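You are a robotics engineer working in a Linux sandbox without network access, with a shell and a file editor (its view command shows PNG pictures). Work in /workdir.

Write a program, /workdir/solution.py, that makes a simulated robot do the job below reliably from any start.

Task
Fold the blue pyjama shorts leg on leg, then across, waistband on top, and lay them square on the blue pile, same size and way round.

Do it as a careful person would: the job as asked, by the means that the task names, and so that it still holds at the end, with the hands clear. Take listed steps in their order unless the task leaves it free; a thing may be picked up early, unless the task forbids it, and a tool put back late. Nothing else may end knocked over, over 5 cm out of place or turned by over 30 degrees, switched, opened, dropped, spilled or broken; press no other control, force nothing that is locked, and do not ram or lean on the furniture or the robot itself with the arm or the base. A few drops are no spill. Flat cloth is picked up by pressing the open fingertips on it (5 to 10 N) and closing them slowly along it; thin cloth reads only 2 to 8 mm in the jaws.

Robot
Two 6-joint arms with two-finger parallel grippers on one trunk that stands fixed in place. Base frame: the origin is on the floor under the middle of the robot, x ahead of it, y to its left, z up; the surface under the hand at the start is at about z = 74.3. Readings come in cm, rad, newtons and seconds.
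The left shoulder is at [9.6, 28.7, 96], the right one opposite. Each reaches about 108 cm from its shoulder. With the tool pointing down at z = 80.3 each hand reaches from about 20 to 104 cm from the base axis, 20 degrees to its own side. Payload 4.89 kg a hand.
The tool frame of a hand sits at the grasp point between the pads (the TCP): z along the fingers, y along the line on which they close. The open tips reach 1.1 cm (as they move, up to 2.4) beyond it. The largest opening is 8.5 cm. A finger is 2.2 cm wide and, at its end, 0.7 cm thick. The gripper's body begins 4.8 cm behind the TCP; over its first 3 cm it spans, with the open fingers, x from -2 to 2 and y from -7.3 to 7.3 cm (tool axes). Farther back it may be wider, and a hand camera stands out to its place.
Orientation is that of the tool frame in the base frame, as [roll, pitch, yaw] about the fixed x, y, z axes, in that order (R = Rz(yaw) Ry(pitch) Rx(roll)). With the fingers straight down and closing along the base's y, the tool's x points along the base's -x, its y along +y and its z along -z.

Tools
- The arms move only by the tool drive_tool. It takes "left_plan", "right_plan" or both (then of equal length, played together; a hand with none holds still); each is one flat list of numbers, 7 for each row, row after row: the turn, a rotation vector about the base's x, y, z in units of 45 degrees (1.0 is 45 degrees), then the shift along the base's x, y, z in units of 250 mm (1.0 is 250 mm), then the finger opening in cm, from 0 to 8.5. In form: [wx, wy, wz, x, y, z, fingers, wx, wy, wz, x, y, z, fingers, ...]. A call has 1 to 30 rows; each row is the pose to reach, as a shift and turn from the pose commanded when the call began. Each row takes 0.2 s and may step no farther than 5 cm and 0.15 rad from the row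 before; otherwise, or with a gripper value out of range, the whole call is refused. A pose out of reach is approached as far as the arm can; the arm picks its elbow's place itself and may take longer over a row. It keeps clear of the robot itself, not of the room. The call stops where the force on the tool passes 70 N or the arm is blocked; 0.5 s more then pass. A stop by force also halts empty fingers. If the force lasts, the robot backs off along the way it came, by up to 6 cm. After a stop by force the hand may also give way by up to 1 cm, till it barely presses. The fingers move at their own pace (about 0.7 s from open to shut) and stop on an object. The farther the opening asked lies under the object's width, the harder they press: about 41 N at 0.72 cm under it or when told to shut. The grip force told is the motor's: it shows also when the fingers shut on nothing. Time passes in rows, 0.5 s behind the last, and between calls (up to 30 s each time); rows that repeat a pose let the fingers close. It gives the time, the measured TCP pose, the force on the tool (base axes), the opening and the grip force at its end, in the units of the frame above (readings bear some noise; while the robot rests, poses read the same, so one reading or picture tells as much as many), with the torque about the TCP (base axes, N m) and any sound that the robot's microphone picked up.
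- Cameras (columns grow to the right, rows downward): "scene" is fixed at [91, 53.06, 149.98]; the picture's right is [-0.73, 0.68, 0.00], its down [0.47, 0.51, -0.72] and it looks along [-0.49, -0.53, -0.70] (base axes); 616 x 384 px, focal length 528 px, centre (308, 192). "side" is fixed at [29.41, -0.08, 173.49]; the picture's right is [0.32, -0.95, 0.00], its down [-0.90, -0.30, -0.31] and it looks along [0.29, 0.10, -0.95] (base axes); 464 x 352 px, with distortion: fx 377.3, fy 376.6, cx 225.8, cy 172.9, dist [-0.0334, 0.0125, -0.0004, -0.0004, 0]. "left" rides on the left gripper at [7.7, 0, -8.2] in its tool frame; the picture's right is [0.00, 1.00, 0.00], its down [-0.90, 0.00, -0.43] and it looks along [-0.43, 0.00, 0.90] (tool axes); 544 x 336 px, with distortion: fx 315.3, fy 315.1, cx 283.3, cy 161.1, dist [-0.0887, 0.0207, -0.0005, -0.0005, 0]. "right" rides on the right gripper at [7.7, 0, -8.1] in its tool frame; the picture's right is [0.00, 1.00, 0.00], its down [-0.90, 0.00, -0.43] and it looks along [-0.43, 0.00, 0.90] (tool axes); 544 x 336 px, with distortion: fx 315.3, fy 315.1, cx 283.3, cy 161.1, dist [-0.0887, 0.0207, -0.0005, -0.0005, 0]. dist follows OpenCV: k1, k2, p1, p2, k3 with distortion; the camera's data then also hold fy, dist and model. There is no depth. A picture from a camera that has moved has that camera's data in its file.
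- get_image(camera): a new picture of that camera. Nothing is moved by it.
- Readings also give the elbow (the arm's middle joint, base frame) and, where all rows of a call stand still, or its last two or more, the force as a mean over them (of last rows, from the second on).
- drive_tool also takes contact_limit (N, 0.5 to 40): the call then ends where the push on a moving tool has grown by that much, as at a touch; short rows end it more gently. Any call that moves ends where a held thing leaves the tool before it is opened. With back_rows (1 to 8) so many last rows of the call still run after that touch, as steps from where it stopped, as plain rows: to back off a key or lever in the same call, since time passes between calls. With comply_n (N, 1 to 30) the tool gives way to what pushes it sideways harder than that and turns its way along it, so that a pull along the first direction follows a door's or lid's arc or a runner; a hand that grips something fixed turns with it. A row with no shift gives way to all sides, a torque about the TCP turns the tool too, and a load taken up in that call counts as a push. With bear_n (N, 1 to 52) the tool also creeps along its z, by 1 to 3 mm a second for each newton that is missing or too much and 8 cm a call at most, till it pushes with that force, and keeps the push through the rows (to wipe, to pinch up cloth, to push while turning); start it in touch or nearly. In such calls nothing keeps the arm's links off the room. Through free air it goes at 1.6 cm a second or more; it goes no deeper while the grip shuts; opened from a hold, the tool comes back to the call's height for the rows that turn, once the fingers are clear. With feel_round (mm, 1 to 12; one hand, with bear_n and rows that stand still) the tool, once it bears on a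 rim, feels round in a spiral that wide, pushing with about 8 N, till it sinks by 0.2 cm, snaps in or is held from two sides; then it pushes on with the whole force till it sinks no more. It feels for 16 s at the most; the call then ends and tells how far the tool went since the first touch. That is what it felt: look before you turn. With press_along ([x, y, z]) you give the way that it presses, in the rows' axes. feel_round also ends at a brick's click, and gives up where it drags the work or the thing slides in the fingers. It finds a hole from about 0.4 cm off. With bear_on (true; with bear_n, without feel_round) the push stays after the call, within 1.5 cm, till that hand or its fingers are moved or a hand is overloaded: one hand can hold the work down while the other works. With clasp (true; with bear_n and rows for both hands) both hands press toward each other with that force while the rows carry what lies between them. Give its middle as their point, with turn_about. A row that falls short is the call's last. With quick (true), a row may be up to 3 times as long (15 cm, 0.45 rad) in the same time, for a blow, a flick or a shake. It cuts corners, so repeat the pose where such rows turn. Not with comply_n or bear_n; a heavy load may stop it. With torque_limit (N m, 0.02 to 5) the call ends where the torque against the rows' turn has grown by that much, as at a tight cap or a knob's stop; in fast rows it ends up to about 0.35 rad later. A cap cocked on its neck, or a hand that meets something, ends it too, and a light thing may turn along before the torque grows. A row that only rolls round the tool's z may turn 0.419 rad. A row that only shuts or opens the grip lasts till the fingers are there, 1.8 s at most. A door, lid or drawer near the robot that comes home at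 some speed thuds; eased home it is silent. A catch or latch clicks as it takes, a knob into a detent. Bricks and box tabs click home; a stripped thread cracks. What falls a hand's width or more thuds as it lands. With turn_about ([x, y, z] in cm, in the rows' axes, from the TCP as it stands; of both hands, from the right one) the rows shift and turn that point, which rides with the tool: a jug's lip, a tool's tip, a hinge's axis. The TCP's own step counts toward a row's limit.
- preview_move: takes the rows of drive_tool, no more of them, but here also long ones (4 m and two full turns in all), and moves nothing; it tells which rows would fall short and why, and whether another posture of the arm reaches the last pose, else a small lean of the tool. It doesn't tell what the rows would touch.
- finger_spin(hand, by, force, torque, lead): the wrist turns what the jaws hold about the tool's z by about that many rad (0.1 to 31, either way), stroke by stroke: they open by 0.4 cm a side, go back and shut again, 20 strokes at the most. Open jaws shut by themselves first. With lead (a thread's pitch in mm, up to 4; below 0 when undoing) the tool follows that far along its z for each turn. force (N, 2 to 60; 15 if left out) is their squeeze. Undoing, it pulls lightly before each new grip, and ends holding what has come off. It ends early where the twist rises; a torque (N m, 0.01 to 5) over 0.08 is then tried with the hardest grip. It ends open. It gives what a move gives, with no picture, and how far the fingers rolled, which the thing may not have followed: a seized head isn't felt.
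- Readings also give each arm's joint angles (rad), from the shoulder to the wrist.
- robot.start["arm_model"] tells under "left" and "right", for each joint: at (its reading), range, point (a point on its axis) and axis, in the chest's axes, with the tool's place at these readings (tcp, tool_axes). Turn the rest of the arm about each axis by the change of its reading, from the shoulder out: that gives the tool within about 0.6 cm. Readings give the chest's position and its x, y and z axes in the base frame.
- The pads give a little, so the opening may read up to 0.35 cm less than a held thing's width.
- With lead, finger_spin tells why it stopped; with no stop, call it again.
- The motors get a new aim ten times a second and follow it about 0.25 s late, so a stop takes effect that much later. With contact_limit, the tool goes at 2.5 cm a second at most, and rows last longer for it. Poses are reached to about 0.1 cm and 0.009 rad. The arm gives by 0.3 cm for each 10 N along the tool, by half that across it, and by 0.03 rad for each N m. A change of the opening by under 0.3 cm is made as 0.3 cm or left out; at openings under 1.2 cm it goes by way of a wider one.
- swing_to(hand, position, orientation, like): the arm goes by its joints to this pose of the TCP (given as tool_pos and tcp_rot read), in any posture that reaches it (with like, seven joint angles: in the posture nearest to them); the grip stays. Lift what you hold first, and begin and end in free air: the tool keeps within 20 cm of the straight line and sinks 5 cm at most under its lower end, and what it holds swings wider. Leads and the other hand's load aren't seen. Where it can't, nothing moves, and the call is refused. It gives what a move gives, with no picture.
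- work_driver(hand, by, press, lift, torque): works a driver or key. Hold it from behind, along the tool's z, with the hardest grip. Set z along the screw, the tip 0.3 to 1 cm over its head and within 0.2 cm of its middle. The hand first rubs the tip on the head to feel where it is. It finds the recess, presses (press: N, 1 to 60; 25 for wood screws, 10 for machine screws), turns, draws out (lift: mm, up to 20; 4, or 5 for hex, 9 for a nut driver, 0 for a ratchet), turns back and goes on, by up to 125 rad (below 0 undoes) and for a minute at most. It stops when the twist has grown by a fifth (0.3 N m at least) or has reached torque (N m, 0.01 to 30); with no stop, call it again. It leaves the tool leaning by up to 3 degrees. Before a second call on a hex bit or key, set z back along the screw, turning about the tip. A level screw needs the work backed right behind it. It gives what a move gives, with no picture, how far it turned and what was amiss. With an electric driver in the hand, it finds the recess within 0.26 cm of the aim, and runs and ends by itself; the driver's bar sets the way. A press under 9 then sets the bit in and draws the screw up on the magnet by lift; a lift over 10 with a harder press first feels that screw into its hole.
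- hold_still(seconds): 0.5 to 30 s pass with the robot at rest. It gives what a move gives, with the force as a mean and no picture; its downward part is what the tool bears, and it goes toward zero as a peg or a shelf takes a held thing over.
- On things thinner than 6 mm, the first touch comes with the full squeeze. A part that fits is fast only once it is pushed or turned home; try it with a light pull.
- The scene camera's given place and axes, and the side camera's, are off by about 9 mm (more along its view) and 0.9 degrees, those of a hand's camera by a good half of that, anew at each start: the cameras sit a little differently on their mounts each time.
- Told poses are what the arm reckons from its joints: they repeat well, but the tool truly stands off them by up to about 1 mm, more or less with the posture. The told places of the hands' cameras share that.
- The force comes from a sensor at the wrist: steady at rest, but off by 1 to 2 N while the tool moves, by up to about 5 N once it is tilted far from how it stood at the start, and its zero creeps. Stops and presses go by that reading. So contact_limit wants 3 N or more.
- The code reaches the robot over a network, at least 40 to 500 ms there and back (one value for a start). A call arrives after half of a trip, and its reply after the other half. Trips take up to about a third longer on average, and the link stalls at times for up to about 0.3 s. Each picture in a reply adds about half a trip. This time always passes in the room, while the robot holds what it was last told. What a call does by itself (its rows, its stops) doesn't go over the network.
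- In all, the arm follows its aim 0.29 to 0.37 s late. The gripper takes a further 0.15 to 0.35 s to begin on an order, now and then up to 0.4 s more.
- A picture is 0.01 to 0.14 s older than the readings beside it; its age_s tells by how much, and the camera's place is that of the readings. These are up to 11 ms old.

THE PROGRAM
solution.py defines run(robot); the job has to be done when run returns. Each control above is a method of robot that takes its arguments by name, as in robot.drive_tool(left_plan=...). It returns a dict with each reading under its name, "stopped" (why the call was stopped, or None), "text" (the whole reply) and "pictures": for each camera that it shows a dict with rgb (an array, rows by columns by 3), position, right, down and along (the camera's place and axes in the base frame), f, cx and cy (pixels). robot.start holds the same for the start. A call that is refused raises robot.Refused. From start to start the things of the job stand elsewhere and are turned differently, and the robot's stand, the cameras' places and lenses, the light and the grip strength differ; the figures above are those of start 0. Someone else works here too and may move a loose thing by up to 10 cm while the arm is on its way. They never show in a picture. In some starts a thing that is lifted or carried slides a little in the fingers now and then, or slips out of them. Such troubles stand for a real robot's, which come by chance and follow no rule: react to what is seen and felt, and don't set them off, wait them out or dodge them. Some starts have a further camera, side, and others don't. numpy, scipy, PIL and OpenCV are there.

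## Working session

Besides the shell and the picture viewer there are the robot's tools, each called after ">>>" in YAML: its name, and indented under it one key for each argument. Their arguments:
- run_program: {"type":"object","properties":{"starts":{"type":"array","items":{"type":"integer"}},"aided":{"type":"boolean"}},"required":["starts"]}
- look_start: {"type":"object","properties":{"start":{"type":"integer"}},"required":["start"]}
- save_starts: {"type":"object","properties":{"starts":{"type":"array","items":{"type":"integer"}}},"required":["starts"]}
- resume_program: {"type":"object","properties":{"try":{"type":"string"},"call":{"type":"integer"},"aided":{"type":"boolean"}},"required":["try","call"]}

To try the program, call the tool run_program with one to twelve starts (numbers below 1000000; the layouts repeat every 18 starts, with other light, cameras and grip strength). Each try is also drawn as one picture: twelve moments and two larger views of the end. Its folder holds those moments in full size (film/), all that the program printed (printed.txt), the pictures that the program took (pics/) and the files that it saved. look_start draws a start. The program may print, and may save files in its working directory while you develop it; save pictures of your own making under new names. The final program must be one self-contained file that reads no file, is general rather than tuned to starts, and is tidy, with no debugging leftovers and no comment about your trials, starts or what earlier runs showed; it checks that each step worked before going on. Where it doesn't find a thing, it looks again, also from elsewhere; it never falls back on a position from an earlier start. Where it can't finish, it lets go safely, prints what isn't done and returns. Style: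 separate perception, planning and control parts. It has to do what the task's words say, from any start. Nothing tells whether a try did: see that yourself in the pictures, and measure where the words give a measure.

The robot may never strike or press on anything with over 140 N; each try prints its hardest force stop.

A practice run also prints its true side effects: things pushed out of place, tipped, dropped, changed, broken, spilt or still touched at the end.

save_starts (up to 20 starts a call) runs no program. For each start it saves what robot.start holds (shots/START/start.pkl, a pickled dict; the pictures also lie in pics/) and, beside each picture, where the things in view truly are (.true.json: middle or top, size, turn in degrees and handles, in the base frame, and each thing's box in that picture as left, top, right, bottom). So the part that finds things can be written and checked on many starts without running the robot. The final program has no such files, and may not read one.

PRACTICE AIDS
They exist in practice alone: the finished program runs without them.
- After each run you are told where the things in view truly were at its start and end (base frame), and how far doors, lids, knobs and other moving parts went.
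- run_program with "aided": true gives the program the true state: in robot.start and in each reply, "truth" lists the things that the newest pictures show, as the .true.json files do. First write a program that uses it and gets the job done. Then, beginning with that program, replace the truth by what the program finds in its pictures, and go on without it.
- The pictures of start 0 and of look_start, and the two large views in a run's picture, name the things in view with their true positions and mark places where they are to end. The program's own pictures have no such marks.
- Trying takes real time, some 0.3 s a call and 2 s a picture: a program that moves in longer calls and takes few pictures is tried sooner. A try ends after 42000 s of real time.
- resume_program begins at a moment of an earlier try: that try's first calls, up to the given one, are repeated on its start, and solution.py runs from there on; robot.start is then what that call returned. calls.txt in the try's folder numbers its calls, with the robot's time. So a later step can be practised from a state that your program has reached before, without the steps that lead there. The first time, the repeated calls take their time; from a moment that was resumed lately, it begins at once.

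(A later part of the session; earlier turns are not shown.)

```bash
cd /workdir/dev; cat src/3_*.py
```

```text
# ======================================================================================
# Planning
# ======================================================================================

MIN_STRETCH, MAX_STRETCH, FULL_STRETCH = 17.0, 79.0, 81.9
UPRIGHT_REACH = 90.0    # on the table, with the fingers straight down
WIDEST_SPAN = 57.0      # between the hands while they lay the shorts down
MAX_ROLL = 168.0
PLANT_HEIGHT = 53.0
SWING_ROWS = 5


def interpolate(start, moves, step):
    """Rows of poses for each hand that takes part, through a series of moves."""
    hands = [hand for hand in HANDS if any(hand in move for move in moves)]
    rows = {hand: [start[hand]] for hand in hands}
    for move in moves:
        legs = {hand: (rows[hand][-1], move.get(hand, rows[hand][-1])) for hand in hands}
        count = 1
        for a, b in legs.values():
            turn = np.linalg.norm((b - a)[YAW:GAP])
            travel = distance(tool_frame(a)[0], tool_frame(b)[0])
            count = max(count, int(np.ceil(max(travel / step, turn / 7.5))))
        for hand, (a, b) in legs.items():
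            rows[hand].extend(np.linspace(a, b, count + 1)[1:])
    return {hand: np.array(poses[1:]) for hand, poses in rows.items()}


def eased(start, poses):
    """Rows averaged over about one swing of hanging cloth, so that they don't set it swinging."""
    padded = np.vstack([[start] * (SWING_ROWS - 1), poses, [poses[-1]] * (SWING_ROWS - 1)])
    return np.lib.stride_tricks.sliding_window_view(padded, SWING_ROWS, axis=0).mean(-1)


def within_reach(hand, wanted, limit=MAX_STRETCH):
    """The pose, with the fingers leant from or to the shoulder as far as the reach demands."""
    leans = sorted(range(-50, 81, 2), key=abs)
    options = np.tile(wanted, (len(leans), 1))
    options[:, LEAN] += np.outer(leans, unit(wanted[XY] - ARM_BASE[hand][XY]))
    stretch = Posture(hand, options).stretch
    return options[np.abs(stretch - np.clip(stretch, MIN_STRETCH + 5, limit)).argmin()]


def at_ease(hand, wanted):
    """The pose with the wrist drawn a little toward its own shoulder."""
    return within_reach(hand, pose(wanted[XY], wanted[Z], wanted[YAW],
                                   15 * unit(wanted[XY] - ARM_BASE[hand][XY]), wanted[GAP]))


def viewpoint(xy, z, yaw, tilt, lean=(0, 0)):
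    """The pose that has the camera at a place, looking `tilt` ahead of straight down."""
    aimed = pose(xy, z, yaw, (tilt - 25.6) * toward(yaw) + lean, OPEN)
    tcp, axes = tool_frame(aimed)
    aimed[TIP] += aimed[TIP] - (tcp + axes @ CAMERA)
    return aimed


def drawn_in(hand, poses, limit=MAX_STRETCH):
    """The poses, moved together toward the shoulder until all are in reach."""
    poses = np.array(poses)
    while Posture(hand, poses).stretch.max() > limit:
        poses[..., XY] += unit(ARM_BASE[hand][XY] - np.atleast_2d(poses)[0, XY])
    return poses


def plan_overview(z, apart):
    """Moves that show the cameras the table from its front edge to its far left corner."""
    return [{hand: viewpoint((46, SIDE[hand] * apart / 2), z + 63, yaw, tilt) for hand, yaw in zip(HANDS, yaws)}
            for yaws, tilt in (((38, 58), 64), ((0, 0), 38), ((0, 0), 5))]


def plan_calibration(targets, z):
    """Groups of moves; within a group each camera turns about its own eye, above its target."""
    groups = []
    for height, aims in ((38, ((-85, 25), (-85, 0), (85, 0), (85, 25))), (25, ((85, 0), (-85, 0)))):
        poses = {}
        for hand, xy in targets.items():
            out = arm_bearing(hand, xy)
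            poses[hand] = drawn_in(hand, [viewpoint(xy, z + height, out + yaw, 10, lean * toward(out))
                                          for yaw, lean in aims])
        groups.append([dict(zip(poses, both)) for both in zip(*poses.values())])
    return groups


@dataclass
class Table:
    """The room that there is to work in."""
    z: float
    front: Frame            # on the front edge, level with the left end of the pile
    depth: float
    plants: np.ndarray

    def margin(self, start, moves):
        """The least room (cm) left by a series of moves: to the reach, the other arm and the room."""
        rows = interpolate(start, [{**start, **moves[0]}, *moves[1:]], 6)
        left, right = arms = [Posture(hand, rows[hand]) for hand in HANDS]
        apart = distance(left.balls[:, :, None], right.balls[:, None]) - left.radii[:, None] - right.radii
        margins = [apart.min() - 3]
        for arm in arms:
            margins += [FULL_STRETCH - arm.stretch.max(), arm.stretch.min() - MIN_STRETCH,
                        (MAX_ROLL - np.abs(arm.roll).max()) / 5,
                        (arm.balls[..., Z] - arm.radii).min() - self.z - 0.5,
                        self.depth - 2 - (self.front.local(arm.balls[..., XY])[..., 0] + arm.radii).max()]
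            if len(self.plants):
                beside = cKDTree(self.plants).query(arm.balls[..., XY])[0] - 2
                over = arm.balls[..., Z] - self.z - PLANT_HEIGHT
                margins.append((np.hypot(beside.clip(0), over.clip(0)) - arm.radii).min())
        return min(margins)

    def choose(self, start, options):
        """The first series of moves that has room."""
        needed = min(0, self.margin(start, [start]) - 0.2)
        for moves in options:
            if self.margin(start, moves) >= needed:
                return moves
        raise Setback("the arms have no room for the next move")

    def route(self, start, move):
        """The move, made with both hands together, or else with one after the other."""
        return self.choose(start, [[move], *([{hand: move[hand]}, move] for hand in move)])

    def at(self, hand, a, b, height, yaw, gap=0.0, lean=0.0):
        """A pose `a` beyond the front edge and `b` left of the pile, leant as the reach demands."""
        xy = self.front.world((a, b))
        return within_reach(hand, pose(xy, self.z + height, self.front.heading + yaw,
                                       lean * unit(xy - ARM_BASE[hand][XY]), gap))

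    def aside(self, hand):
        """Where an idle hand waits."""
        return self.at(hand, *{"left": (12, 58), "right": (20, -20)}[hand], 27, 0, OPEN)

    def above(self, hand, place, height):
        """A pose from which a hand's camera looks down on a place."""
        wanted = viewpoint(place.world((-0.25 * height, 0)), self.z + height, place.heading, 22)
        return within_reach(hand, drawn_in(hand, wanted, MAX_STRETCH + 6))


def place_workspace(table):
    """The front middle of the free room beside the pile, where both hands reach."""
    ahead = np.clip(37 - table.front.origin[0], 3, 12)
    for left in range(34, 21, -1):
        near = table.front.moved(ahead, left)
        if distance(near.world((2, 18)), ARM_BASE["right"][XY]) < 96:
            break
    return near


def grasp_options(wanted, most_twist):
    """Pairs of a hover and the pinches under it, those first that are least leant and turned."""
    changes = sorted(product((0, 180), range(50, -51, -10), range(-most_twist, most_twist + 1, 15)),
                     key=lambda change: np.abs(change) @ (0.15, 1, 1.5))
    options = []
    for hand, p in wanted.items():
        yaws = [wrap(p[YAW] + flip + twist, arm_bearing(hand, p[XY])) for flip, _, twist in changes]
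        poses = np.array([pose(p[XY], p[Z] + 0.02 * abs(lean), yaw, lean * toward(yaw), p[GAP])
                          for yaw, (_, lean, _) in zip(yaws, changes)])
        arm = Posture(hand, poses)
        usable = np.flatnonzero((arm.stretch < MAX_STRETCH + 1) & (np.abs(arm.roll) < MAX_ROLL - 20))
        options.append([(rank, poses[rank]) for rank in usable[:16]])
    for ranked in sorted(product(*options), key=lambda ranked: sum(rank for rank, _ in ranked)):
        grasps = {hand: p for hand, (_, p) in zip(wanted, ranked)}
        yield [{hand: within_reach(hand, shifted(p, up=12, gap=OPEN)) for hand, p in grasps.items()}, grasps]


def plan_grasps(table, start, wanted, most_twist=75):
    return table.choose(start, grasp_options(wanted, most_twist))


def plan_corner_grasps(table, start, corners, deeper, band_heading):
    """Pinches across corners, or else along the waistband, which would keep a pinched corner's point."""
    def grasp(hand, corner):
        if band_heading is None:
            return pose(corner.tip + (2.2 + deeper) * toward(corner.inward), table.z + 0.15, corner.inward, gap=5)
        spot = Frame(corner.tip, band_heading).world((-2 - deeper, -SIDE[hand] * (2.6 + deeper)))
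        return pose(spot, table.z + 0.15, band_heading, gap=4.5)

    return plan_grasps(table, start, {hand: grasp(hand, corner) for hand, corner in corners.items()})


# Ways for open fingers to leave the cloth, as steps of (outward, upward).
SLIDE_OFF = ((1.5, 0.3), (3, 1), (3.5, 4), (3, 9))
LIFT_OFF = ((2.5, 4), (8, 9))


def plan_leaving(poses, ways, path=SLIDE_OFF):
    """Moves that draw hands off the cloth, each along its bearing."""
    moves = [{hand: within_reach(hand, shifted(poses[hand], out * toward(way), up)) for hand, way in ways.items()}
             for out, up in path]
    return [*moves[:-1], {hand: at_ease(hand, p) for hand, p in moves[-1].items()}]


def plan_line(table, middle, span, height, yaw=35, lean=0, like=None):
    """Both hands level, on either side of a frame; turned inward by `yaw`, or else as in the poses `like`."""
    return {hand: within_reach(hand, pose(middle.world((0, SIDE[hand] * span / 2)), table.z + height,
                                          like[hand][YAW] if like else middle.heading - SIDE[hand] * yaw,
                                          lean * middle.axes[0]))
            for hand in HANDS}


# Ways to draw cloth that hangs from the left hand on to the table, as steps of (leftward, height, yaw).
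SHORT_TRAIL = ((-10, 60, 0), (-5, 42, 0), (38, 17, -30))
LONG_TRAIL = ((-19, 66, 0), (39, 23, -30))

# Cloth that hangs between the hands is drawn on to the table away from the robot, or toward it.
# Each entry: way back from where its far end is to lie, height.
LAY_AWAY = ((10, 20), (27, 50), (50, 51), (49, 48), (32, 36), (2, 4))
LAY_TOWARD = ((25, 52), (5, 51), (6, 47), (54, 4.5))


def plan_laying(table, start, far_end, span, path):
    last_way = table.front.local(far_end.world([(0, -28), (0, 28)]))[:, 0].min() - 6
    path = *path[:-1], (min(path[-1][0], last_way), path[-1][1])
    return table.choose(start, ([plan_line(table, far_end.moved(-max(way, short), -right * way), span, height,
                                           lean=25 + steeper * height, like=like) for way, height in path]
                                for like, right, short, steeper
                                in product((start, None), (0, 0.1, 0.2), (0, 9), (0, -0.5, 0.5))))


def place_laying(table, pile):
    """Where to begin laying the shorts toward the robot: in reach, and clear of the pile and the plants."""
    pile_edge = cKDTree(pile.world(trace(FOLDED, 1)))
    ahead = max(3, 32 - table.front.world((0, 35))[0])
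    places = sorted(product(range(0, 15), range(26, 42), range(-14, 7, 4)),
                    key=lambda p: p[0] + 0.2 * abs(p[1] - 34) + 0.25 * abs(p[2] + 2))
    for short, left, turn in places:
        far_end = table.front.moved(ahead - short, left, turn).moved(57)
        right_side = far_end.world([(-way, -28) for way in range(20, 50, 3)])
        reach = max(distance(far_end.world((0, 27 * SIDE[hand])), ARM_BASE[hand][XY]) for hand in HANDS)
        if (pile_edge.query(right_side)[0].min() < 3 or reach > 104.5
                or (distance(table.plants[:, None], far_end.world([(0, 30), (-6, 30)])) < 2).any()):
            continue
        moves = [plan_line(table, far_end.moved(-max(way, 1.5 * (reach - 100))), WIDEST_SPAN, height, lean=25)
                 for way, height in ((25, 48), (1, 48), (25, 30))]
        if table.margin(moves[0], moves) >= 0:
            return far_end
    raise Setback("there is no room to lay the shorts out")


def place_waistband(table):
    """Where to lay the waistband, so that the legs lie beside the pile with their hems in both hands' reach."""
    hems = table.front.moved(max(2, 32 - table.front.world((0, 32))[0]), 32)
    while distance(hems.world((5, 0)), ARM_BASE["right"][XY]) > UPRIGHT_REACH + 2:
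        hems = hems.moved(0, -1, 1.3)
    return hems.moved(LENGTH)


def place_joint(waist, tips):
    """Where the inner corners of the hems are to meet: half way, or as far left as the right hand reaches."""
    for share in np.linspace(0.5, 0, 6):
        joint = tips["right"] + share * (tips["left"] - tips["right"])
        if distance(joint, ARM_BASE["right"][XY]) < UPRIGHT_REACH:
            break
    return Frame(joint, bearing(waist.origin - joint))


def plan_sliding(table, start, tips, joint):
    """The way to the inner corners of the hems, the poses that press on them, and the shifts to a frame."""
    shifts = {hand: joint.world((0, SIDE[hand] * HEM_GAP / 2)) - tips[hand] for hand in HANDS}

    def option(lean, turn):
        end = {hand: within_reach(hand, pose(joint.world((2.8, SIDE[hand] * (HEM_GAP / 2 + 2.2))), table.z + 0.7,
                                             joint.heading - SIDE[hand] * turn,
                                             -SIDE[hand] * lean * joint.axes[1], 1.5)) for hand in HANDS}
        down = {hand: shifted(p, -shifts[hand]) for hand, p in end.items()}
        return [{hand: within_reach(hand, shifted(p, 6 * SIDE[hand] * joint.axes[1], 12))
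                 for hand, p in down.items()}, down, end]

    return *table.choose(start, (option(*o) for o in product((25, 35, 45), (90, 70, 50))))[:2], shifts


# Held by their centre line, the shorts are swung to the right, then drawn on to the table to the left.
# Each entry: the line's place (ahead, left, turn), the heights of its waist end and its hem end,
# and how far the fingers trail.
HALVING = (((0, -20, 12), (35, 27), 0), ((-1, -38, 28), (25, 28), 0), ((-2, -27, 5), (19.5, 18.5), 0.3),
           ((0, -4, 0), (3, 3), 1), ((0, 0, 0), (1.2, 1.2), 1))


def plan_halving(table, grasps, span, end, lean):
    """Moves from two pinches on the centre line, that at the waist first, till the line lies along `end`."""
    waist, hem = (p[XY] for p in grasps.values())
    line = Frame((waist + hem) / 2, bearing(waist - hem))

    def hands_at(frame, heights, trail, length=span):
        half = np.sqrt(length ** 2 - np.ptp(heights) ** 2) / 2
        return {hand: within_reach(hand, pose(frame.world((way * half, 0)), table.z + height,
                                              frame.heading + 180 * round((p[YAW] - line.heading) / 180),
                                              (lean - trail * (lean / 2 + 30)) * frame.axes[1]))
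                for (hand, p), way, height in zip(grasps.items(), (1, -1), heights)}

    return [hands_at(line.moved(0, -4), (22, 20), 0, min(span, distance(waist, hem) - 1)),
            *(hands_at(end.moved(*place), heights, trail) for place, heights, trail in HALVING)]


def place_halving(table, grasps, span):
    """Where to lay the halved shorts, and how far to lean the fingers so that the arms pass each other."""
    waist, hem = (p[XY] for p in grasps.values())
    for turn, left, lean in product((0, 10, 20, 30, -10, 40), (-2, -4, 2, 6), (0, 20, 40, 60)):
        foot = Frame(hem, bearing(waist - hem)).moved(0, left, turn)
        overhang = -table.front.local(foot.world([(-7, 0), (-8, -23)]))[:, 0].min()
        end = foot.moved(max(0, overhang) + span / 2)
        moves = plan_halving(table, grasps, span, end, lean)
        if table.margin(grasps, moves + plan_leaving(moves[-1], dict.fromkeys(HANDS, end.heading + 90))) >= 0:
            return end, lean
    raise Setback("there is no room to fold leg on leg")


def plan_centre_grasps(table, start, *ends):
    """The way to the frames at the waist and the hems, the pinches there, and where to lay their line."""
    for most_twist, hands in product((0, 15), (HANDS, HANDS[::-1])):
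        wanted = {hand: pose(end.origin, table.z + 0.2, end.heading, gap=OPEN) for hand, end in zip(hands, ends)}
        options = (moves for moves in grasp_options(wanted, most_twist) if table.margin(moves[0], moves) >= 0)
        for hover, grasps in islice(options, 4):
            with suppress(Setback):
                return table.route(start, hover), grasps, place_halving(table, grasps, LENGTH - 8)
    raise Setback("the hands do not reach both ends of the centre line")


def place_cross_fold(shorts, long_fold):
    """The middle of the line to fold across, set so that the shorts come out as wide as the pile."""
    frame = min((long_fold.moved(0, 0, -skew) for skew in np.arange(2, 6.1, 0.5)),
                key=lambda option: abs(np.ptp(option.local(shorts.edge)[:, 1]) - FOLDED_WIDTH))
    along, across = frame.local(shorts.points).T
    return frame.moved(along[np.abs(across + 8) < 1].max() - CROSS_FOLD, (across.min() + across.max()) / 2)


def plan_cross_grasps(table, start, shorts, fold):
    along, across = fold.local(shorts.points).T
    across = across[np.abs(along) < 1.5]
    ends = {"left": across.max() - 2.1, "right": across.min() + 3.4}
    return plan_grasps(table, start, {hand: pose(fold.world((0, end)), table.z + 0.4, fold.heading - 90 * SIDE[hand],
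                                                 gap=OPEN) for hand, end in ends.items()}, most_twist=15)


def plan_stacking(table, grasps, fold, pile):
    """Moves that carry the shorts by the cross fold to the pile's far edge, and moves that lay them down.

    They are laid toward the robot without dragging, which would shift the pile. Where the left arm falls
    short of the far edge, its hand keeps to the left and low, so that the cloth slants on to the pile.
    """
    edge = pile.moved(0, FOLDED_MIDDLE[1])

    def hands_at(frame, height, lean, slant=0):
        return {hand: within_reach(hand, pose(frame.world(fold.local(p[XY])),
                                              table.z + PILE_HEIGHT + height - 1.2 * SIDE[hand] * slant,
                                              p[YAW] + wrap(frame.heading - fold.heading),
                                              (lean, -7 * SIDE[hand]) @ frame.axes), FULL_STRETCH - 1.5)
                for hand, p in grasps.items()}

    def path(far, first, lean):
        slant = np.clip((1 - far) / 5, 0, 1.2)
        top, touch, rest = (edge.moved(ahead + 1.4 * share, 3.3 * share, 7 * share)
                            for ahead, share in ((far, slant), (min(0, far - 1), 0.8 * slant), (-9, 0.5 * slant)))
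        moves = [*(hands_at(fold.blend(top, share), 27, 40 * share, slant) for share in np.linspace(first, 1, 5)),
                 hands_at(top, 22.5, 40, slant), hands_at(touch, 19.5, 40, slant), hands_at(rest, 16.5, 40),
                 hands_at(edge.moved(-22.5 - slant), 3.5, lean), hands_at(edge.moved(-24 - slant), 1.6, lean)]
        return moves + plan_leaving(moves[-1], dict.fromkeys(HANDS, pile.heading + 180))

    options = product((4, 2, *np.arange(0, -7, -0.5)), (0, 0.3), (35, 25, 10, -5))
    moves = table.choose(grasps, (path(*option) for option in options))
    return moves[:5], moves[5:10]


# Where folded shorts tend to stand up, in the pile's frame: waistband, hems and cross fold.
PATS = ((-2, -14), (-11, -24.5), (-25, -21), (-25, -8))
```

```bash
cd /workdir/dev; cat src/4_*.py
```

```text
# ======================================================================================
# Control
# ======================================================================================

GIVE = 0.03     # cm that the arm yields for each newton along the tool
EMPTY = 0.05    # shut jaws that read less hold nothing


class Arms:
    """Drives the hands through poses, and reads their senses."""

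    def __init__(self, robot):
        self.robot = robot
        self.reading = robot.start
        self.gap = {hand: OPEN for hand in HANDS}
        self.mount = {hand: np.zeros(6) for hand in HANDS}
        self.holding = set()

    def _tool(self, hand):
        return (np.array(self.reading[f"{hand}_tool_pos"], float),
                Rotation.from_euler("xyz", self.reading[f"{hand}_tcp_rot"]).as_matrix())

    @property
    def poses(self):
        return {hand: pose_of_tool(hand, *self._tool(hand), self.gap[hand]) for hand in HANDS}

    @property
    def span(self):
        return distance(*(p[TIP] for p in self.poses.values()))

    def push(self, hand):
        return self.reading[f"{hand}_contact_force"][Z]

    def thickness(self, hand):
        return self.reading[f"{hand}_opening"]

    def look(self, hand):
        picture = self.robot.get_image(camera=hand)["pictures"][hand]
        return View(picture, hand, self.poses, self.mount[hand])

    def _drive(self, rows, **options):
        plans = {}
        for hand, poses in rows.items():
            (tcp, axes), (tcps, all_axes) = self._tool(hand), tool_frame(poses)
            turns = Rotation.from_matrix(all_axes @ axes.T).as_rotvec(degrees=True)
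            plans[f"{hand}_plan"] = np.c_[turns / 45, (tcps - tcp) / 25, poses[:, GAP]].ravel().tolist()
        try:
            self.reading = self.robot.drive_tool(**plans, **options)
        except self.robot.Refused as refusal:
            raise Setback(f"a move was refused: {refusal}") from refusal
        self.gap.update({hand: poses[-1, GAP] for hand, poses in rows.items()})

    def check_grips(self):
        for hand in sorted(self.holding):
            if self.thickness(hand) < EMPTY:
                raise Setback(f"there is no cloth in the {hand} hand")

    def move(self, *moves, step=4.5):
        """Pass through the moves (poses by hand), and make sure that the hands arrive."""
        rows = interpolate(self.poses, moves, step)
        count = len(next(iter(rows.values())))
        wide_turn = any(np.ptp(poses[:, YAW:GAP], axis=0).sum() > 165 for poses in rows.values())
        carrying = count > 1 and self.holding & set(rows)
        for part in np.array_split(np.arange(count), np.ceil(count / (20 if wide_turn else 26))):
            self._drive({hand: eased(self.poses[hand], poses[part]) if carrying else poses[part]
                         for hand, poses in rows.items()})
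            self.check_grips()
            misses = np.max([distance(poses[part, TIP], self.poses[hand][TIP]) for hand, poses in rows.items()], 0)
            stop = self.reading["stopped"] or ""
            if "left the tool" in stop:     # cloth fell from a hand that was not meant to hold it
                rest = range(part[misses.argmin()], count)
                self.move(*({hand: poses[row] for hand, poses in rows.items()} for row in rest))
                return
            if misses[-1] > 1.5:
                raise Setback(f"a hand did not arrive {stop}")

    def feel(self, move, force=3.5):
        """Move slowly until something resists."""
        self._drive({hand: poses[:30] for hand, poses in interpolate(self.poses, [move], 0.5).items()},
                    contact_limit=force)

    def press(self, targets, force, clearance):
        """Set the fingertips down near these poses and press with a force; returns the surfaces' heights."""
        self.move({hand: shifted(p, up=clearance + 3) for hand, p in targets.items()},
                  {hand: shifted(p, up=clearance) for hand, p in targets.items()}, step=3.5)
        rest = {hand: self.push(hand) for hand in targets}
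        if max(rest.values()) > 12:
            raise Setback("something is in the way of the fingers")
        if clearance < 2.5:
            self.move(targets, step=0.7)
        for attempt in range(10):
            pushes = {hand: self.push(hand) - rest[hand] for hand in targets}
            amiss = {hand: push - force for hand, push in pushes.items() if abs(push - force) > 0.3 * force}
            if not amiss:
                return {hand: self.poses[hand][Z] + GIVE * push for hand, push in pushes.items()}
            if clearance >= 2.5 and attempt % 3 == 0 and max(pushes.values()) < 1.5:
                self.feel({hand: shifted(p, up=-clearance) for hand, p in targets.items()})
            else:
                self.move({hand: shifted(self.poses[hand], up=1.2 * GIVE * excess)
                           for hand, excess in amiss.items()})
        raise Setback("the fingertips found nothing to press on")

    def pinch(self, grasps, force=6.5, clearance=2.0):
        """Press the open fingertips on the cloth and close them along it; returns the hands that missed."""
        self.press(grasps, force, clearance)
        pressed = {hand: self.poses[hand] for hand in grasps}
        rows = {hand: np.array([shifted(p, gap=gap) for gap in np.linspace(p[GAP], 1.6, 6)])
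                for hand, p in pressed.items()}
        for poses in rows.values():
            poses[-1, Z] += GIVE * (force - 3)
            poses[::2, YAW] += 0.8      # rows that only close the fingers would wait for them
        self._drive(rows)
        self.reading = self.robot.drive_tool(**{f"{hand}_plan": [0.0] * 7 for hand in grasps})
        self.gap.update(dict.fromkeys(grasps, 0.0))
        missed = [hand for hand in grasps if self.thickness(hand) < EMPTY]
        self.holding |= set(grasps) - set(missed)
        if missed:
            self.move({hand: shifted(self.poses[hand], up=4) for hand in missed})
        return missed

    def tighten(self, longest, slack):
        """Draw the hands apart until the cloth between them is taut, then ease it."""
        left, right = self.poses.values()
        way = unit(left[XY] - right[XY])

        def apart(by):
            return {hand: shifted(p, SIDE[hand] * way * by / 2) for hand, p in self.poses.items()}

        for _ in range(4):
            self.feel(apart(longest - self.span), force=3)
            self.check_grips()
            pull = -sum(SIDE[hand] * way @ self.reading[f"{hand}_contact_force"][XY] for hand in HANDS) / 2
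            if pull > 1.3 or self.span > longest - 0.5:
                break
        self.move(apart(-slack))

    def release(self, ways, gap=4.0, path=SLIDE_OFF):
        """Open the fingers a little, and draw them off the cloth along these bearings."""
        self.holding -= set(ways)
        self.move({hand: shifted(self.poses[hand], gap=gap) for hand in ways})
        with suppress(Setback):     # the cloth is free even if one arm holds up the other
            self.move(*plan_leaving(self.poses, ways, path))
```

```bash
cd /workdir/dev; cat src/5_*.py src/6_*.py
```

```text
# ======================================================================================
# The job
# ======================================================================================

ROUGH_TABLE_Z = 74.3
ATTEMPTS = 9


class Job:
    def __init__(self, robot):
        self.arms = Arms(robot)
        self.table = None
        self.near = None        # front middle of the free room
        self.pile = None
        self.seen_at = None     # where the shorts were seen last
        self.layings = 0        # how often they were laid out since they last hung from one hand

    def do(self):
        try:
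            self.survey(54)
        except Setback as setback:
            print(f"Looking again, because {setback}.")
            self.survey(42)
        for attempt in range(1, ATTEMPTS + 1):
            try:
                if attempt > 1:
                    self.let_go()
                    self.check_pile()
                shorts = self.spread(self.find_shorts())
                waist, hem = self.close_legs(shorts)
                shorts, long_fold = self.fold_leg_on_leg(waist, hem)
                self.fold_on_to_pile(shorts, long_fold)
                self.pat_flat()
                self.inspect_pile()
                return
            except Setback as setback:
                log("# !!", setback, "|")
                if attempt == ATTEMPTS:
                    raise
                print(f"Beginning again, because {setback}.")

    # ---- moving about

    def go(self, *moves, step=4.5):
        self.arms.move(*self.table.choose(self.arms.poses, [moves]), step=step)

    def travel(self, move):
        self.arms.move(*self.table.route(self.arms.poses, move))

    # ---- looking

    def survey(self, apart):
        """Find the table, the pile and the shorts, and calibrate the hand cameras."""
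        arms, z, views = self.arms, ROUGH_TABLE_Z, []
        for move in plan_overview(z, apart):
            arms.move(move)
            views += [arms.look(hand) for hand in HANDS]
        patches = find_patches(views[2:], z + 2, (70, 0), (55, 85))[:2]
        if len(patches) < 2:
            raise Setback("the shorts and the pile are not both in view")
        pile, heap = sorted(patches, key=lambda patch: fit_outline(FOLDED, patch)[1])
        front, depth = find_table_edges(views[2:], z, (pile.middle + heap.middle) / 2)
        front.origin = front.world((0, front.local(pile.edge)[:, 1].max()))
        self.table = table = Table(z, front, depth, find_plants(views, z, front, depth))
        self.near, self.seen_at = place_workspace(table), heap.middle

        bare = 14, front.local(heap.edge)[:, 1].max() + 16
        self.go({"left": table.at("left", *bare, 9, -45, 5)})
        table.z = arms.press({"left": table.at("left", *bare, 0, -45, 5)}, 5, clearance=3)["left"]
        self.go({"left": table.at("left", *bare, 20, -60, OPEN)})

        groups = {hand: [] for hand in HANDS}
        for moves in plan_calibration({"left": heap.middle, "right": pile.middle}, table.z):
            views = []
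            for move in moves:
                self.go(move)
                views += [arms.look(hand) for hand in HANDS]
            for hand in HANDS:
                groups[hand].append([view for view in views if view.hand == hand])
        for hand in HANDS:
            arms.mount[hand] = estimate_mount(groups[hand], table.z + PILE_HEIGHT)
        self.pile = find_pile(groups["right"][0], table.z + PILE_HEIGHT, pile.middle)
        if not self.pile:
            raise Setback("the pile's outline is not clear")

    def look_down(self, hand, xy, height):
        table = self.table
        move = {hand: table.above(hand, Frame(xy, table.front.heading), height)}
        if OTHER[hand] not in self.arms.holding:
            move[OTHER[hand]] = table.aside(OTHER[hand])
        self.travel(move)
        return self.arms.look(hand)

    def cloth_beside_pile(self, views, xy, radius):
        pile = self.pile.world(FOLDED + 2.5 * unit(FOLDED - FOLDED_MIDDLE))
        return find_patches(views, self.table.z + 0.5, xy, (radius, radius), without=pile)

    def see(self, hand, xy, height, whole=True):
        """The shorts, as one hand sees them from above a place, and from beside it if parts are hidden."""
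        views = []
        for shift in ((0, 0), (14, 0), (-6, 12), (-6, -12)):
            views.append(self.look_down(hand, xy + shift, height))
            patches = self.cloth_beside_pile(views, xy, 60)
            if patches and (patches[0].whole or not whole):
                break
        if not patches:
            raise NotInView("the shorts are not in view")
        self.seen_at = patches[0].middle
        return patches[0]

    def check_pile(self):
        """See whether the pile is still where it was."""
        middle = self.pile.world(FOLDED_MIDDLE)
        pile = find_pile([self.look_down("right", middle, 50)], self.table.z + PILE_HEIGHT, middle)
        log("# pile", pile and distance(pile.world(FOLDED), self.pile.world(FOLDED)).max().round(1))
        if pile and distance(pile.world(FOLDED), self.pile.world(FOLDED)).max() > 0.8:
            self.pile = pile

    def inspect_pile(self):
        middle = self.pile.world(FOLDED_MIDDLE)
        views = [self.look_down("right", middle + shift, 50) for shift in ((-3, 0), (10, 0))]
        patches = find_patches(views, self.table.z + PILE_HEIGHT + 1.3, middle, (40, 40))
        if not patches or not lies_square(patches[0], self.pile):
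            raise Setback("the shorts do not lie square on the pile")

    # ---- taking hold and letting go

    def take(self, corners, band_heading=None):
        """Pinch corners that lie on the table, after a second look from close by."""
        table, arms = self.table, self.arms
        for deeper in (0, 0.8, 1.8):
            arms.move(plan_corner_grasps(table, arms.poses, corners, deeper, band_heading)[0])
            for hand, corner in corners.items():
                patches = self.cloth_beside_pile([arms.look(hand)], corner.tip, 20)
                if patches:
                    corners[hand] = patches[0].corner_again(corner)
            log("take", corners)
            hover, grasps = plan_corner_grasps(table, arms.poses, corners, deeper, band_heading)
            arms.move(hover)
            corners = {hand: corners[hand] for hand in arms.pinch(grasps)}
            if not corners:
                return
        raise Setback("a corner would not be pinched")

    def take_line(self, grasps, force):
        """Pinch all layers at both ends of a line to fold along; a hand that misses tries farther in."""
        middle = np.mean([p[XY] for p in grasps.values()], axis=0)
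        for inward in (0, 1.5, 3):
            missed = self.arms.pinch({hand: shifted(p, inward * unit(middle - p[XY]))
                                      for hand, p in grasps.items() if hand not in self.arms.holding}, force)
            if not missed:
                return
            self.arms.move({hand: shifted(self.arms.poses[hand], up=3, gap=OPEN) for hand in missed})
        raise Setback("the cloth would not be pinched where it is to fold")

    def let_go(self):
        """Lay whatever is still held out in the free room, and get both hands clear."""
        table, arms = self.table, self.arms
        keeper = next((hand for hand in sorted(arms.holding) if arms.thickness(hand) > EMPTY), None)
        arms.holding &= {keeper}
        idle = [hand for hand in HANDS if hand != keeper]
        arms.move({hand: shifted(arms.poses[hand], up=1, gap=max(4, arms.gap[hand])) for hand in idle})
        raised = {hand: shifted(p, up=max(0, table.z + 25 - p[Z])) for hand, p in arms.poses.items()}
        with suppress(Setback):
            self.travel({hand: at_ease(hand, drawn_in(hand, p, FULL_STRETCH - 1.5)) for hand, p in raised.items()})
        move = {hand: table.aside(hand) for hand in idle}
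        if not keeper:
            self.travel(move)
            return
        a, b = table.front.local(self.near.origin)
        self.travel({**move, keeper: table.at(keeper, a + 12, b - 8, 56, 0)})
        self.go({keeper: table.at(keeper, a + 10, b - 6, 38, 0)}, {keeper: table.at(keeper, a + 34, b - 6, 9, 0)})
        self.drop(keeper)
        self.seen_at = self.near.world((20, -6))

    def give_up(self):
        with suppress(Setback):
            self.let_go()
        self.arms.holding.clear()
        with suppress(Setback):
            self.arms.move({hand: shifted(p, gap=OPEN) for hand, p in self.arms.poses.items()})

    def drop(self, hand):
        """Let go of what a hand holds, close above the table."""
        here = self.arms.poses[hand]
        self.go({hand: within_reach(hand, pose(here[XY], self.table.z + 7, here[YAW]))})
        self.arms.release({hand: here[YAW] + 180})

    # ---- spreading the shorts

    def find_shorts(self):
        """The shorts on the table; if they lie on the pile, they are taken off it first."""
        with suppress(NotInView):
            shorts = self.see("left", self.seen_at, 55)
            if shorts.area > 200:
                return shorts
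        self.go({"left": self.table.aside("left")})
        self.take_top("right", self.pile.world([(-8, -10), (-15, -15), (-21, -8)]), PILE_HEIGHT)
        self.let_go()
        self.check_pile()
        return self.see("left", self.seen_at, 55)

    def spread(self, shorts):
        """Lay the shorts out until the waistband shows, then hang them from it and lay them flat."""
        table, heading = self.table, self.near.heading
        far_end = place_laying(table, self.pile)
        for _ in range(5):
            waist = shorts.area > 800 and find_waist_corners(shorts, heading)
            wide = np.ptp(self.near.local(shorts.edge)[:, 1]) > LENGTH
            log("# pick", round(shorts.area), "W" if waist else "w" if wide else "h")
            if self.layings > 4 or not (waist or wide):
                shorts = self.lay_down(far_end, LAY_TOWARD, self.untangle(shorts) - 2)
            elif not waist:
                self.take(find_wide_corners(shorts, heading))
                shorts = self.lay_down(far_end, LAY_TOWARD, self.hang_taut(like=self.arms.poses) - 2)
            else:
                span = self.take_waistband(waist)
                shorts = self.lay_down(place_waistband(table), LAY_AWAY, span)
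                if span > WAIST_SPAN - 2.5 and find_legs(shorts, heading):
                    return shorts
        raise Setback("the shorts would not lie flat")

    def untangle(self, shorts):
        """Get a hold on two corners that lie far apart; returns how far."""
        self.layings = 0
        if shorts.area < 620:       # a heap
            self.take_top("left", find_pinch_spots(shorts, self.table.front, (4, 6)), 0)
            return self.take_far_corners(SHORT_TRAIL)
        if shorts.area > 1000:      # if they lie double, this takes the upper leg alone
            self.take_top("left", find_pinch_spots(shorts, self.table.front, (0, -9)), 0)
        else:
            self.take({"left": shorts.sharp_corner(self.near.heading + 20)})
        return self.take_far_corners(LONG_TRAIL)

    def take_top(self, hand, spots, level):
        """Pinch the uppermost cloth at the first of these spots that gives a hold."""
        table, arms = self.table, self.arms
        for spot in spots:
            hover, grasp = plan_grasps(table, arms.poses, {hand: pose(spot, table.z + level, self.near.heading, gap=4)})
            arms.move(hover, {hand: shifted(hover[hand], up=-2, gap=4)})
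            if not arms.pinch(grasp, clearance=4.5, force=4):
                return
        raise Setback("the shorts would not be pinched")

    def take_trailing_end(self, trail):
        """Hang the shorts from the left hand, draw them on to the table, and take their end with the right."""
        table = self.table
        a, b = table.front.local(self.near.world((12, -8)))
        first, *moves = ({"left": table.at("left", a, b + left, height, yaw)} for left, height, yaw in trail)
        self.travel({**first, "right": table.at("right", a, -24, 25, 0, OPEN)})
        self.go(*moves, step=3.5)
        shorts = self.see("right", table.front.world((a, b)), 38, whole=False)
        self.take({"right": shorts.sharp_corner(table.front.heading - 73)})

    def take_lowest_corner(self, span):
        """Draw the shorts on to the table with both hands, and move the left to the corner that hung lowest."""
        table, near = self.table, self.near
        self.go(plan_line(table, near, span, 48), plan_line(table, near.moved(27), span, 20), step=4)
        self.drop("left")
        shorts = self.see("left", near.world((10, 0)), 44, whole=False)
        self.take({"left": shorts.sharp_corner(near.heading + 180, near.world((6, 14)), 26)})

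    def hang_taut(self, like=None):
        """Lift the shorts between the hands; returns how far apart these are when the cloth is taut."""
        arms = self.arms
        span = np.clip(arms.span - 1, 22, 54)
        arms.move(*self.table.choose(arms.poses, ([plan_line(self.table, self.near, span, 48, like=poses)]
                                                  for poses in (like, None))))
        arms.tighten(HEM_TO_HEM + 4, 1)
        log("span", arms.span)
        return min(arms.span + 0.5, HEM_TO_HEM + 1)

    def take_far_corners(self, trail):
        """Change from corner to corner until the hands hold two that lie far apart; returns how far."""
        self.take_trailing_end(trail)
        for changing in (*HANDS, *HANDS, None):
            taut = self.hang_taut()
            if taut > HEM_TO_HEM - 8:
                return taut
            if changing == "left":
                self.take_lowest_corner(taut - 0.5)
            elif changing == "right":
                self.go(plan_line(self.table, self.near, min(taut - 1, 34), 58))
                self.arms.release({"right": self.near.heading - 90}, gap=OPEN, path=LIFT_OFF)
                self.take_trailing_end(LONG_TRAIL)
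        raise Setback("the shorts would not spread")

    def take_waistband(self, corners):
        """Pinch both ends of the waistband and draw it straight; returns how far apart the hands are."""
        arms = self.arms
        self.take(corners, band_heading=bearing(corners["left"].tip - corners["right"].tip) - 90)
        arms.move({hand: shifted(p, -0.7 * SIDE[hand] * self.near.axes[1], up=2) for hand, p in arms.poses.items()})
        arms.tighten(WAIST_SPAN + 5, 0.3)
        log("span", arms.span)
        return arms.span

    def lay_down(self, far_end, path, span):
        """Draw what hangs between the hands on to the table, and look at it."""
        table, arms = self.table, self.arms
        self.layings += 1
        arms.move(*plan_laying(table, arms.poses, far_end, min(span, WIDEST_SPAN), path), step=3.5)
        arms.release({hand: far_end.heading + 90 * SIDE[hand] for hand in HANDS})
        return self.see("left", far_end.world((-35, 0)), 62)

    def close_legs(self, shorts):
        """Slide the hems until they lie close and level; returns the ends of the centre line."""
        table, arms = self.table, self.arms
        for _ in range(3):
            legs = find_legs(shorts, self.near.heading)
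            if not legs:
                break
            waist, tips = legs
            joint = place_joint(waist, tips)
            middle = Frame((tips["left"] + tips["right"]) / 2, joint.heading)
            step, gap = joint.axes @ (tips["left"] - tips["right"])
            log("# tips", step.round(1), gap.round(1), table.front.local(middle.origin).round())
            if abs(step) < 1.7 and abs(gap - HEM_GAP) < 1.4:
                return waist.moved(-4), middle.moved(3.5 + abs(step) / 2)
            hover, down, shifts = plan_sliding(table, arms.poses, tips, joint)
            arms.move(hover)
            arms.press(down, 4, clearance=2)
            arms.move({hand: shifted(p, shifts[hand]) for hand, p in arms.poses.items()}, step=1)
            arms.release({hand: joint.heading + 90 * SIDE[hand] for hand in HANDS}, gap=1.5, path=LIFT_OFF)
            shorts = self.see("left", joint.world((17, 0)), 62)
        raise Setback("the legs do not lie side by side")

    # ---- folding

    def fold_leg_on_leg(self, waist, hem):
        """Lift the shorts by their centre line, so that leg hangs against leg, and lay them over."""
        table, arms = self.table, self.arms
        approach, grasps, (end, lean) = plan_centre_grasps(table, arms.poses, waist, hem)
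        log("# halving", list(grasps)[0], round(end.heading - table.front.heading), lean)
        arms.move(*approach)
        self.take_line(grasps, 10)
        arms.move(*plan_halving(table, grasps, LENGTH - 11, end, lean)[:2], step=3.5)
        arms.tighten(LENGTH - 4, 1)
        log("span", arms.span)
        moves = plan_halving(table, grasps, arms.span, end, lean)
        arms.move(moves[2], step=3.5)
        arms.move(*moves[3:], step=3.5)
        arms.release(dict.fromkeys(HANDS, end.heading + 90), gap=3)
        self.check_pile()
        shorts = self.see("left", end.world((-10, -8)), 54)
        long_fold = find_long_fold(shorts, end.heading)
        if not long_fold:
            raise Setback("leg does not lie neatly on leg")
        return shorts, long_fold

    def fold_on_to_pile(self, shorts, long_fold):
        """Lift the shorts by the line of the cross fold, and lay them on the pile, waistband on top."""
        table, arms = self.table, self.arms
        fold = place_cross_fold(shorts, long_fold)
        hover, grasps = plan_cross_grasps(table, arms.poses, shorts, fold)
        arms.move(hover)
        self.take_line(grasps, 14)
        carry, lay = plan_stacking(table, arms.poses, fold, self.pile)
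        arms.move(*carry, step=3.5)
        log("# ahead", self.pile.local(arms.poses["left"][XY]).round(1))
        arms.move(*lay, step=3)
        arms.release(dict.fromkeys(HANDS, self.pile.heading + 180), gap=2.5)

    def pat_flat(self):
        table, arms = self.table, self.arms
        self.travel({"left": table.aside("left")})
        for spot in self.pile.world(PATS):
            with suppress(Setback):
                wanted = {"right": pose(spot, table.z + PILE_HEIGHT + 0.7, self.pile.heading, gap=6)}
                hover, pat = plan_grasps(table, arms.poses, wanted)
                arms.move(hover)
                arms.press(pat, 7, clearance=2.4)
            arms.move({"right": shifted(arms.poses["right"], up=5)})


def run(robot):
    job = Job(robot)
    try:
        job.do()
    except Setback as setback:
        print(f"Not done: the shorts do not lie folded on the pile, because {setback}.")
        job.give_up()
    else:
        print("Done: the shorts lie folded on the pile.")
```

```bash
cd /workdir/dev; for f in tail.py hooks.py e16.py mk.py mkr.py d2.sh ed.py; do echo "--- $f"; cat $f; done
```

```text
--- tail.py


# ---- dev wrapper
import pickle, time, traceback, inspect, builtins
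def log(*a):
    with open("log.txt", "a") as f: builtins.print(*a, file=f)
np.set_printoptions(precision=2, suppress=True, linewidth=200)
class Spy:
    def __init__(s, robot): s.r = robot; s.start = robot.start; s.Refused = robot.Refused; s.n = 0; s.t0 = time.time(); s.truth = None; s.job = None; s.tag = ""; s.note(robot.start)
    def where(s): return "/".join(f.function for f in inspect.stack(0)[::-1] if f.filename == inspect.stack(0)[0].filename and f.function not in ("run", "where", "_drive", "drive_tool", "get_image", "look", "go", "<module>"))
    def note(s, r):
        for t in r.get("truth") or []:
            if "lies_open" in t: s.truth = t
    def drive_tool(s, **kw):
        r = s.r.drive_tool(**kw); s.n += 1
        n = len(kw.get("left_plan", kw.get("right_plan"))) // 7
        log(f"{s.n} t={r['t']:.0f} {s.tag}:{s.where()} n={n}", *(f"| {h[0]} {np.array(r[h+'_tool_pos'])} F{np.array(r[h+'_contact_force'])} w{r[h+'_opening']} g{r[h+'_gripper_force']}" for h in HANDS if h + "_plan" in kw), "STOP " + r["stopped"][:70] if r["stopped"] else "")
        with open("text.txt", "a") as f: f.write(f"--- {s.n}\n{r['text']}\n")
        return r
    def get_image(s, camera):
        r = s.r.get_image(camera=camera); s.n += 1; s.note(r); j = s.job
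        d = dict(r, where=s.where(), poses=j.arms.poses, mount=j.arms.mount.get(camera))
        pickle.dump(d, open(f"r{s.n:03d}_{camera}_{s.tag or s.where().split('/')[-1]}.pkl", "wb")); return r
    def __getattr__(s, k): s.n += 1; return getattr(s.r, k)
def run(robot):
    spy = Spy(robot)
    try: go(spy)
    except Exception as e: log(traceback.format_exc()); builtins.print(repr(e)[:200])
    log("real", time.time() - spy.t0)
--- hooks.py
class Enough(Exception): pass
TAGS = dict(survey="survey", spread_by_hems="pick", spread_by_waistband="wide", untangle="pick", take_far_corners="pick", take_trailing_end="trail", lay_open="open", lay_down="legs", join_legs="join", close_legs="join", fold_leg_on_leg="halve", fold_on_to_pile="cross", inspect_pile="end")
def hooked(spy, limit):
    j = spy.job = Job(spy); arms = j.arms
    def hook(name, tag):
        old = getattr(j, name)
        def new(*a):
            if name in ("spread_by_waistband", "untangle") and arms.reading["t"] > limit: raise Enough
            before, spy.tag = spy.tag, tag; r = old(*a)
            if name == "survey": log(j.table.z, j.table.front, j.table.depth, len(j.table.plants), j.table.plants.mean(0), j.pile)
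            spy.tag = before
            return r
        setattr(j, name, new)
    for name, tag in TAGS.items():
        if hasattr(j, name): hook(name, tag)
    return j
--- e16.py
def go(spy):
    j = hooked(spy, 480)
    j.do()
    log("# DONE", spy.truth and round(spy.truth["top_z"] - j.table.z, 1))
--- mk.py
# mk.py exp.py starts... -> solution.py
import sys,glob,pickle
sig=[float(pickle.load(open(f'/workdir/shots/{s}/start.pkl','rb'))['pictures']['scene']['position'][0]) for s in sys.argv[2:]]
src=''.join(open(f).read() for f in sorted(glob.glob('/workdir/dev/src/[1-5]*.py')))
open('/workdir/solution.py','w').write(src+open('/workdir/dev/tail.py').read()+open('/workdir/dev/hooks.py').read()+f'SIG={sig}\nSTARTS={list(map(int,sys.argv[2:]))}\n'+open('/workdir/dev/'+sys.argv[1]).read())
--- mkr.py
# mkr.py run start exp.py ['extra code'] -> solution.py that restores the survey of that try (for resume_program)
from lib2 import *
run,s=sys.argv[1:3]; d=f'/workdir/runs/{run}_start{s}'
l=[l for l in open(d+'/log.txt') if re.match(r'\d\d\.\d+ Frame',l)]
n=[float(x) for x in re.findall(r'-?\d+\.?\d*',l[0].replace('float64',''))]
m={h:pickle.load(open(sorted(glob.glob(d+f'/r*_{h}_*.pkl'))[-1],'rb'))['mount'].tolist() for h in HANDS}
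src=''.join(open(f).read() for f in sorted(glob.glob('/workdir/dev/src/[1-5]*.py')))
open('/workdir/solution.py','w').write(src+open('/workdir/dev/tail.py').read()+f'STATE={(n,m)}\n'+'''
def restore(spy):
    j = spy.job = Job(spy); a = j.arms; n, m = STATE
    if "left_tool_pos" not in a.reading: a.reading = spy.r.hold_still(seconds=0.5)
    j.table = Table(n[0], Frame(np.array(n[1:3]), n[3]), n[4], np.array([n[6:8] + 8 * toward(q) for q in range(0, 360, 20)])); j.pile = Frame(np.array(n[8:10]), n[10])
    j.near = place_workspace(j.table); j.seen_at = j.near.world((22, 0)); j.layings = 1
    log(j.table.z, j.table.front, j.table.depth, len(j.table.plants), j.table.plants.mean(0), j.pile)
    for h in HANDS:
        a.mount[h] = np.array(m[h]); w = a.thickness(h); a.gap[h] = 0.0 if w < 1.3 else min(w, OPEN)
        if EMPTY < w < 1.3: a.holding.add(h)
    return j
'''+open('/workdir/dev/'+sys.argv[3]).read()+'\n'.join(sys.argv[4:])+'\n')
--- d2.sh
(python dry.py "$1" 0 1 2 3 4 5 6 7 8 > a.txt 2>&1 &  python dry.py "$1" 9 10 11 12 13 14 15 16 17 > b.txt 2>&1; wait); cat a.txt b.txt | sed 's/array//g'
--- ed.py
def sub(f,a,b,n=1):
    s=open(f).read(); assert a in s,(f,a); open(f,'w').write(s.replace(a,b,n))
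def cut(f,a,b,new=''):
    s=open(f).read(); i=s.index(a); j=s.index(b,i) if b else len(s); open(f,'w').write(s[:i]+new+s[j:])
M,P,L,C,T=['/workdir/dev/src/'+x for x in ('1_model.py','2_perception.py','3_planning.py','4_control.py','5_task.py')]
```

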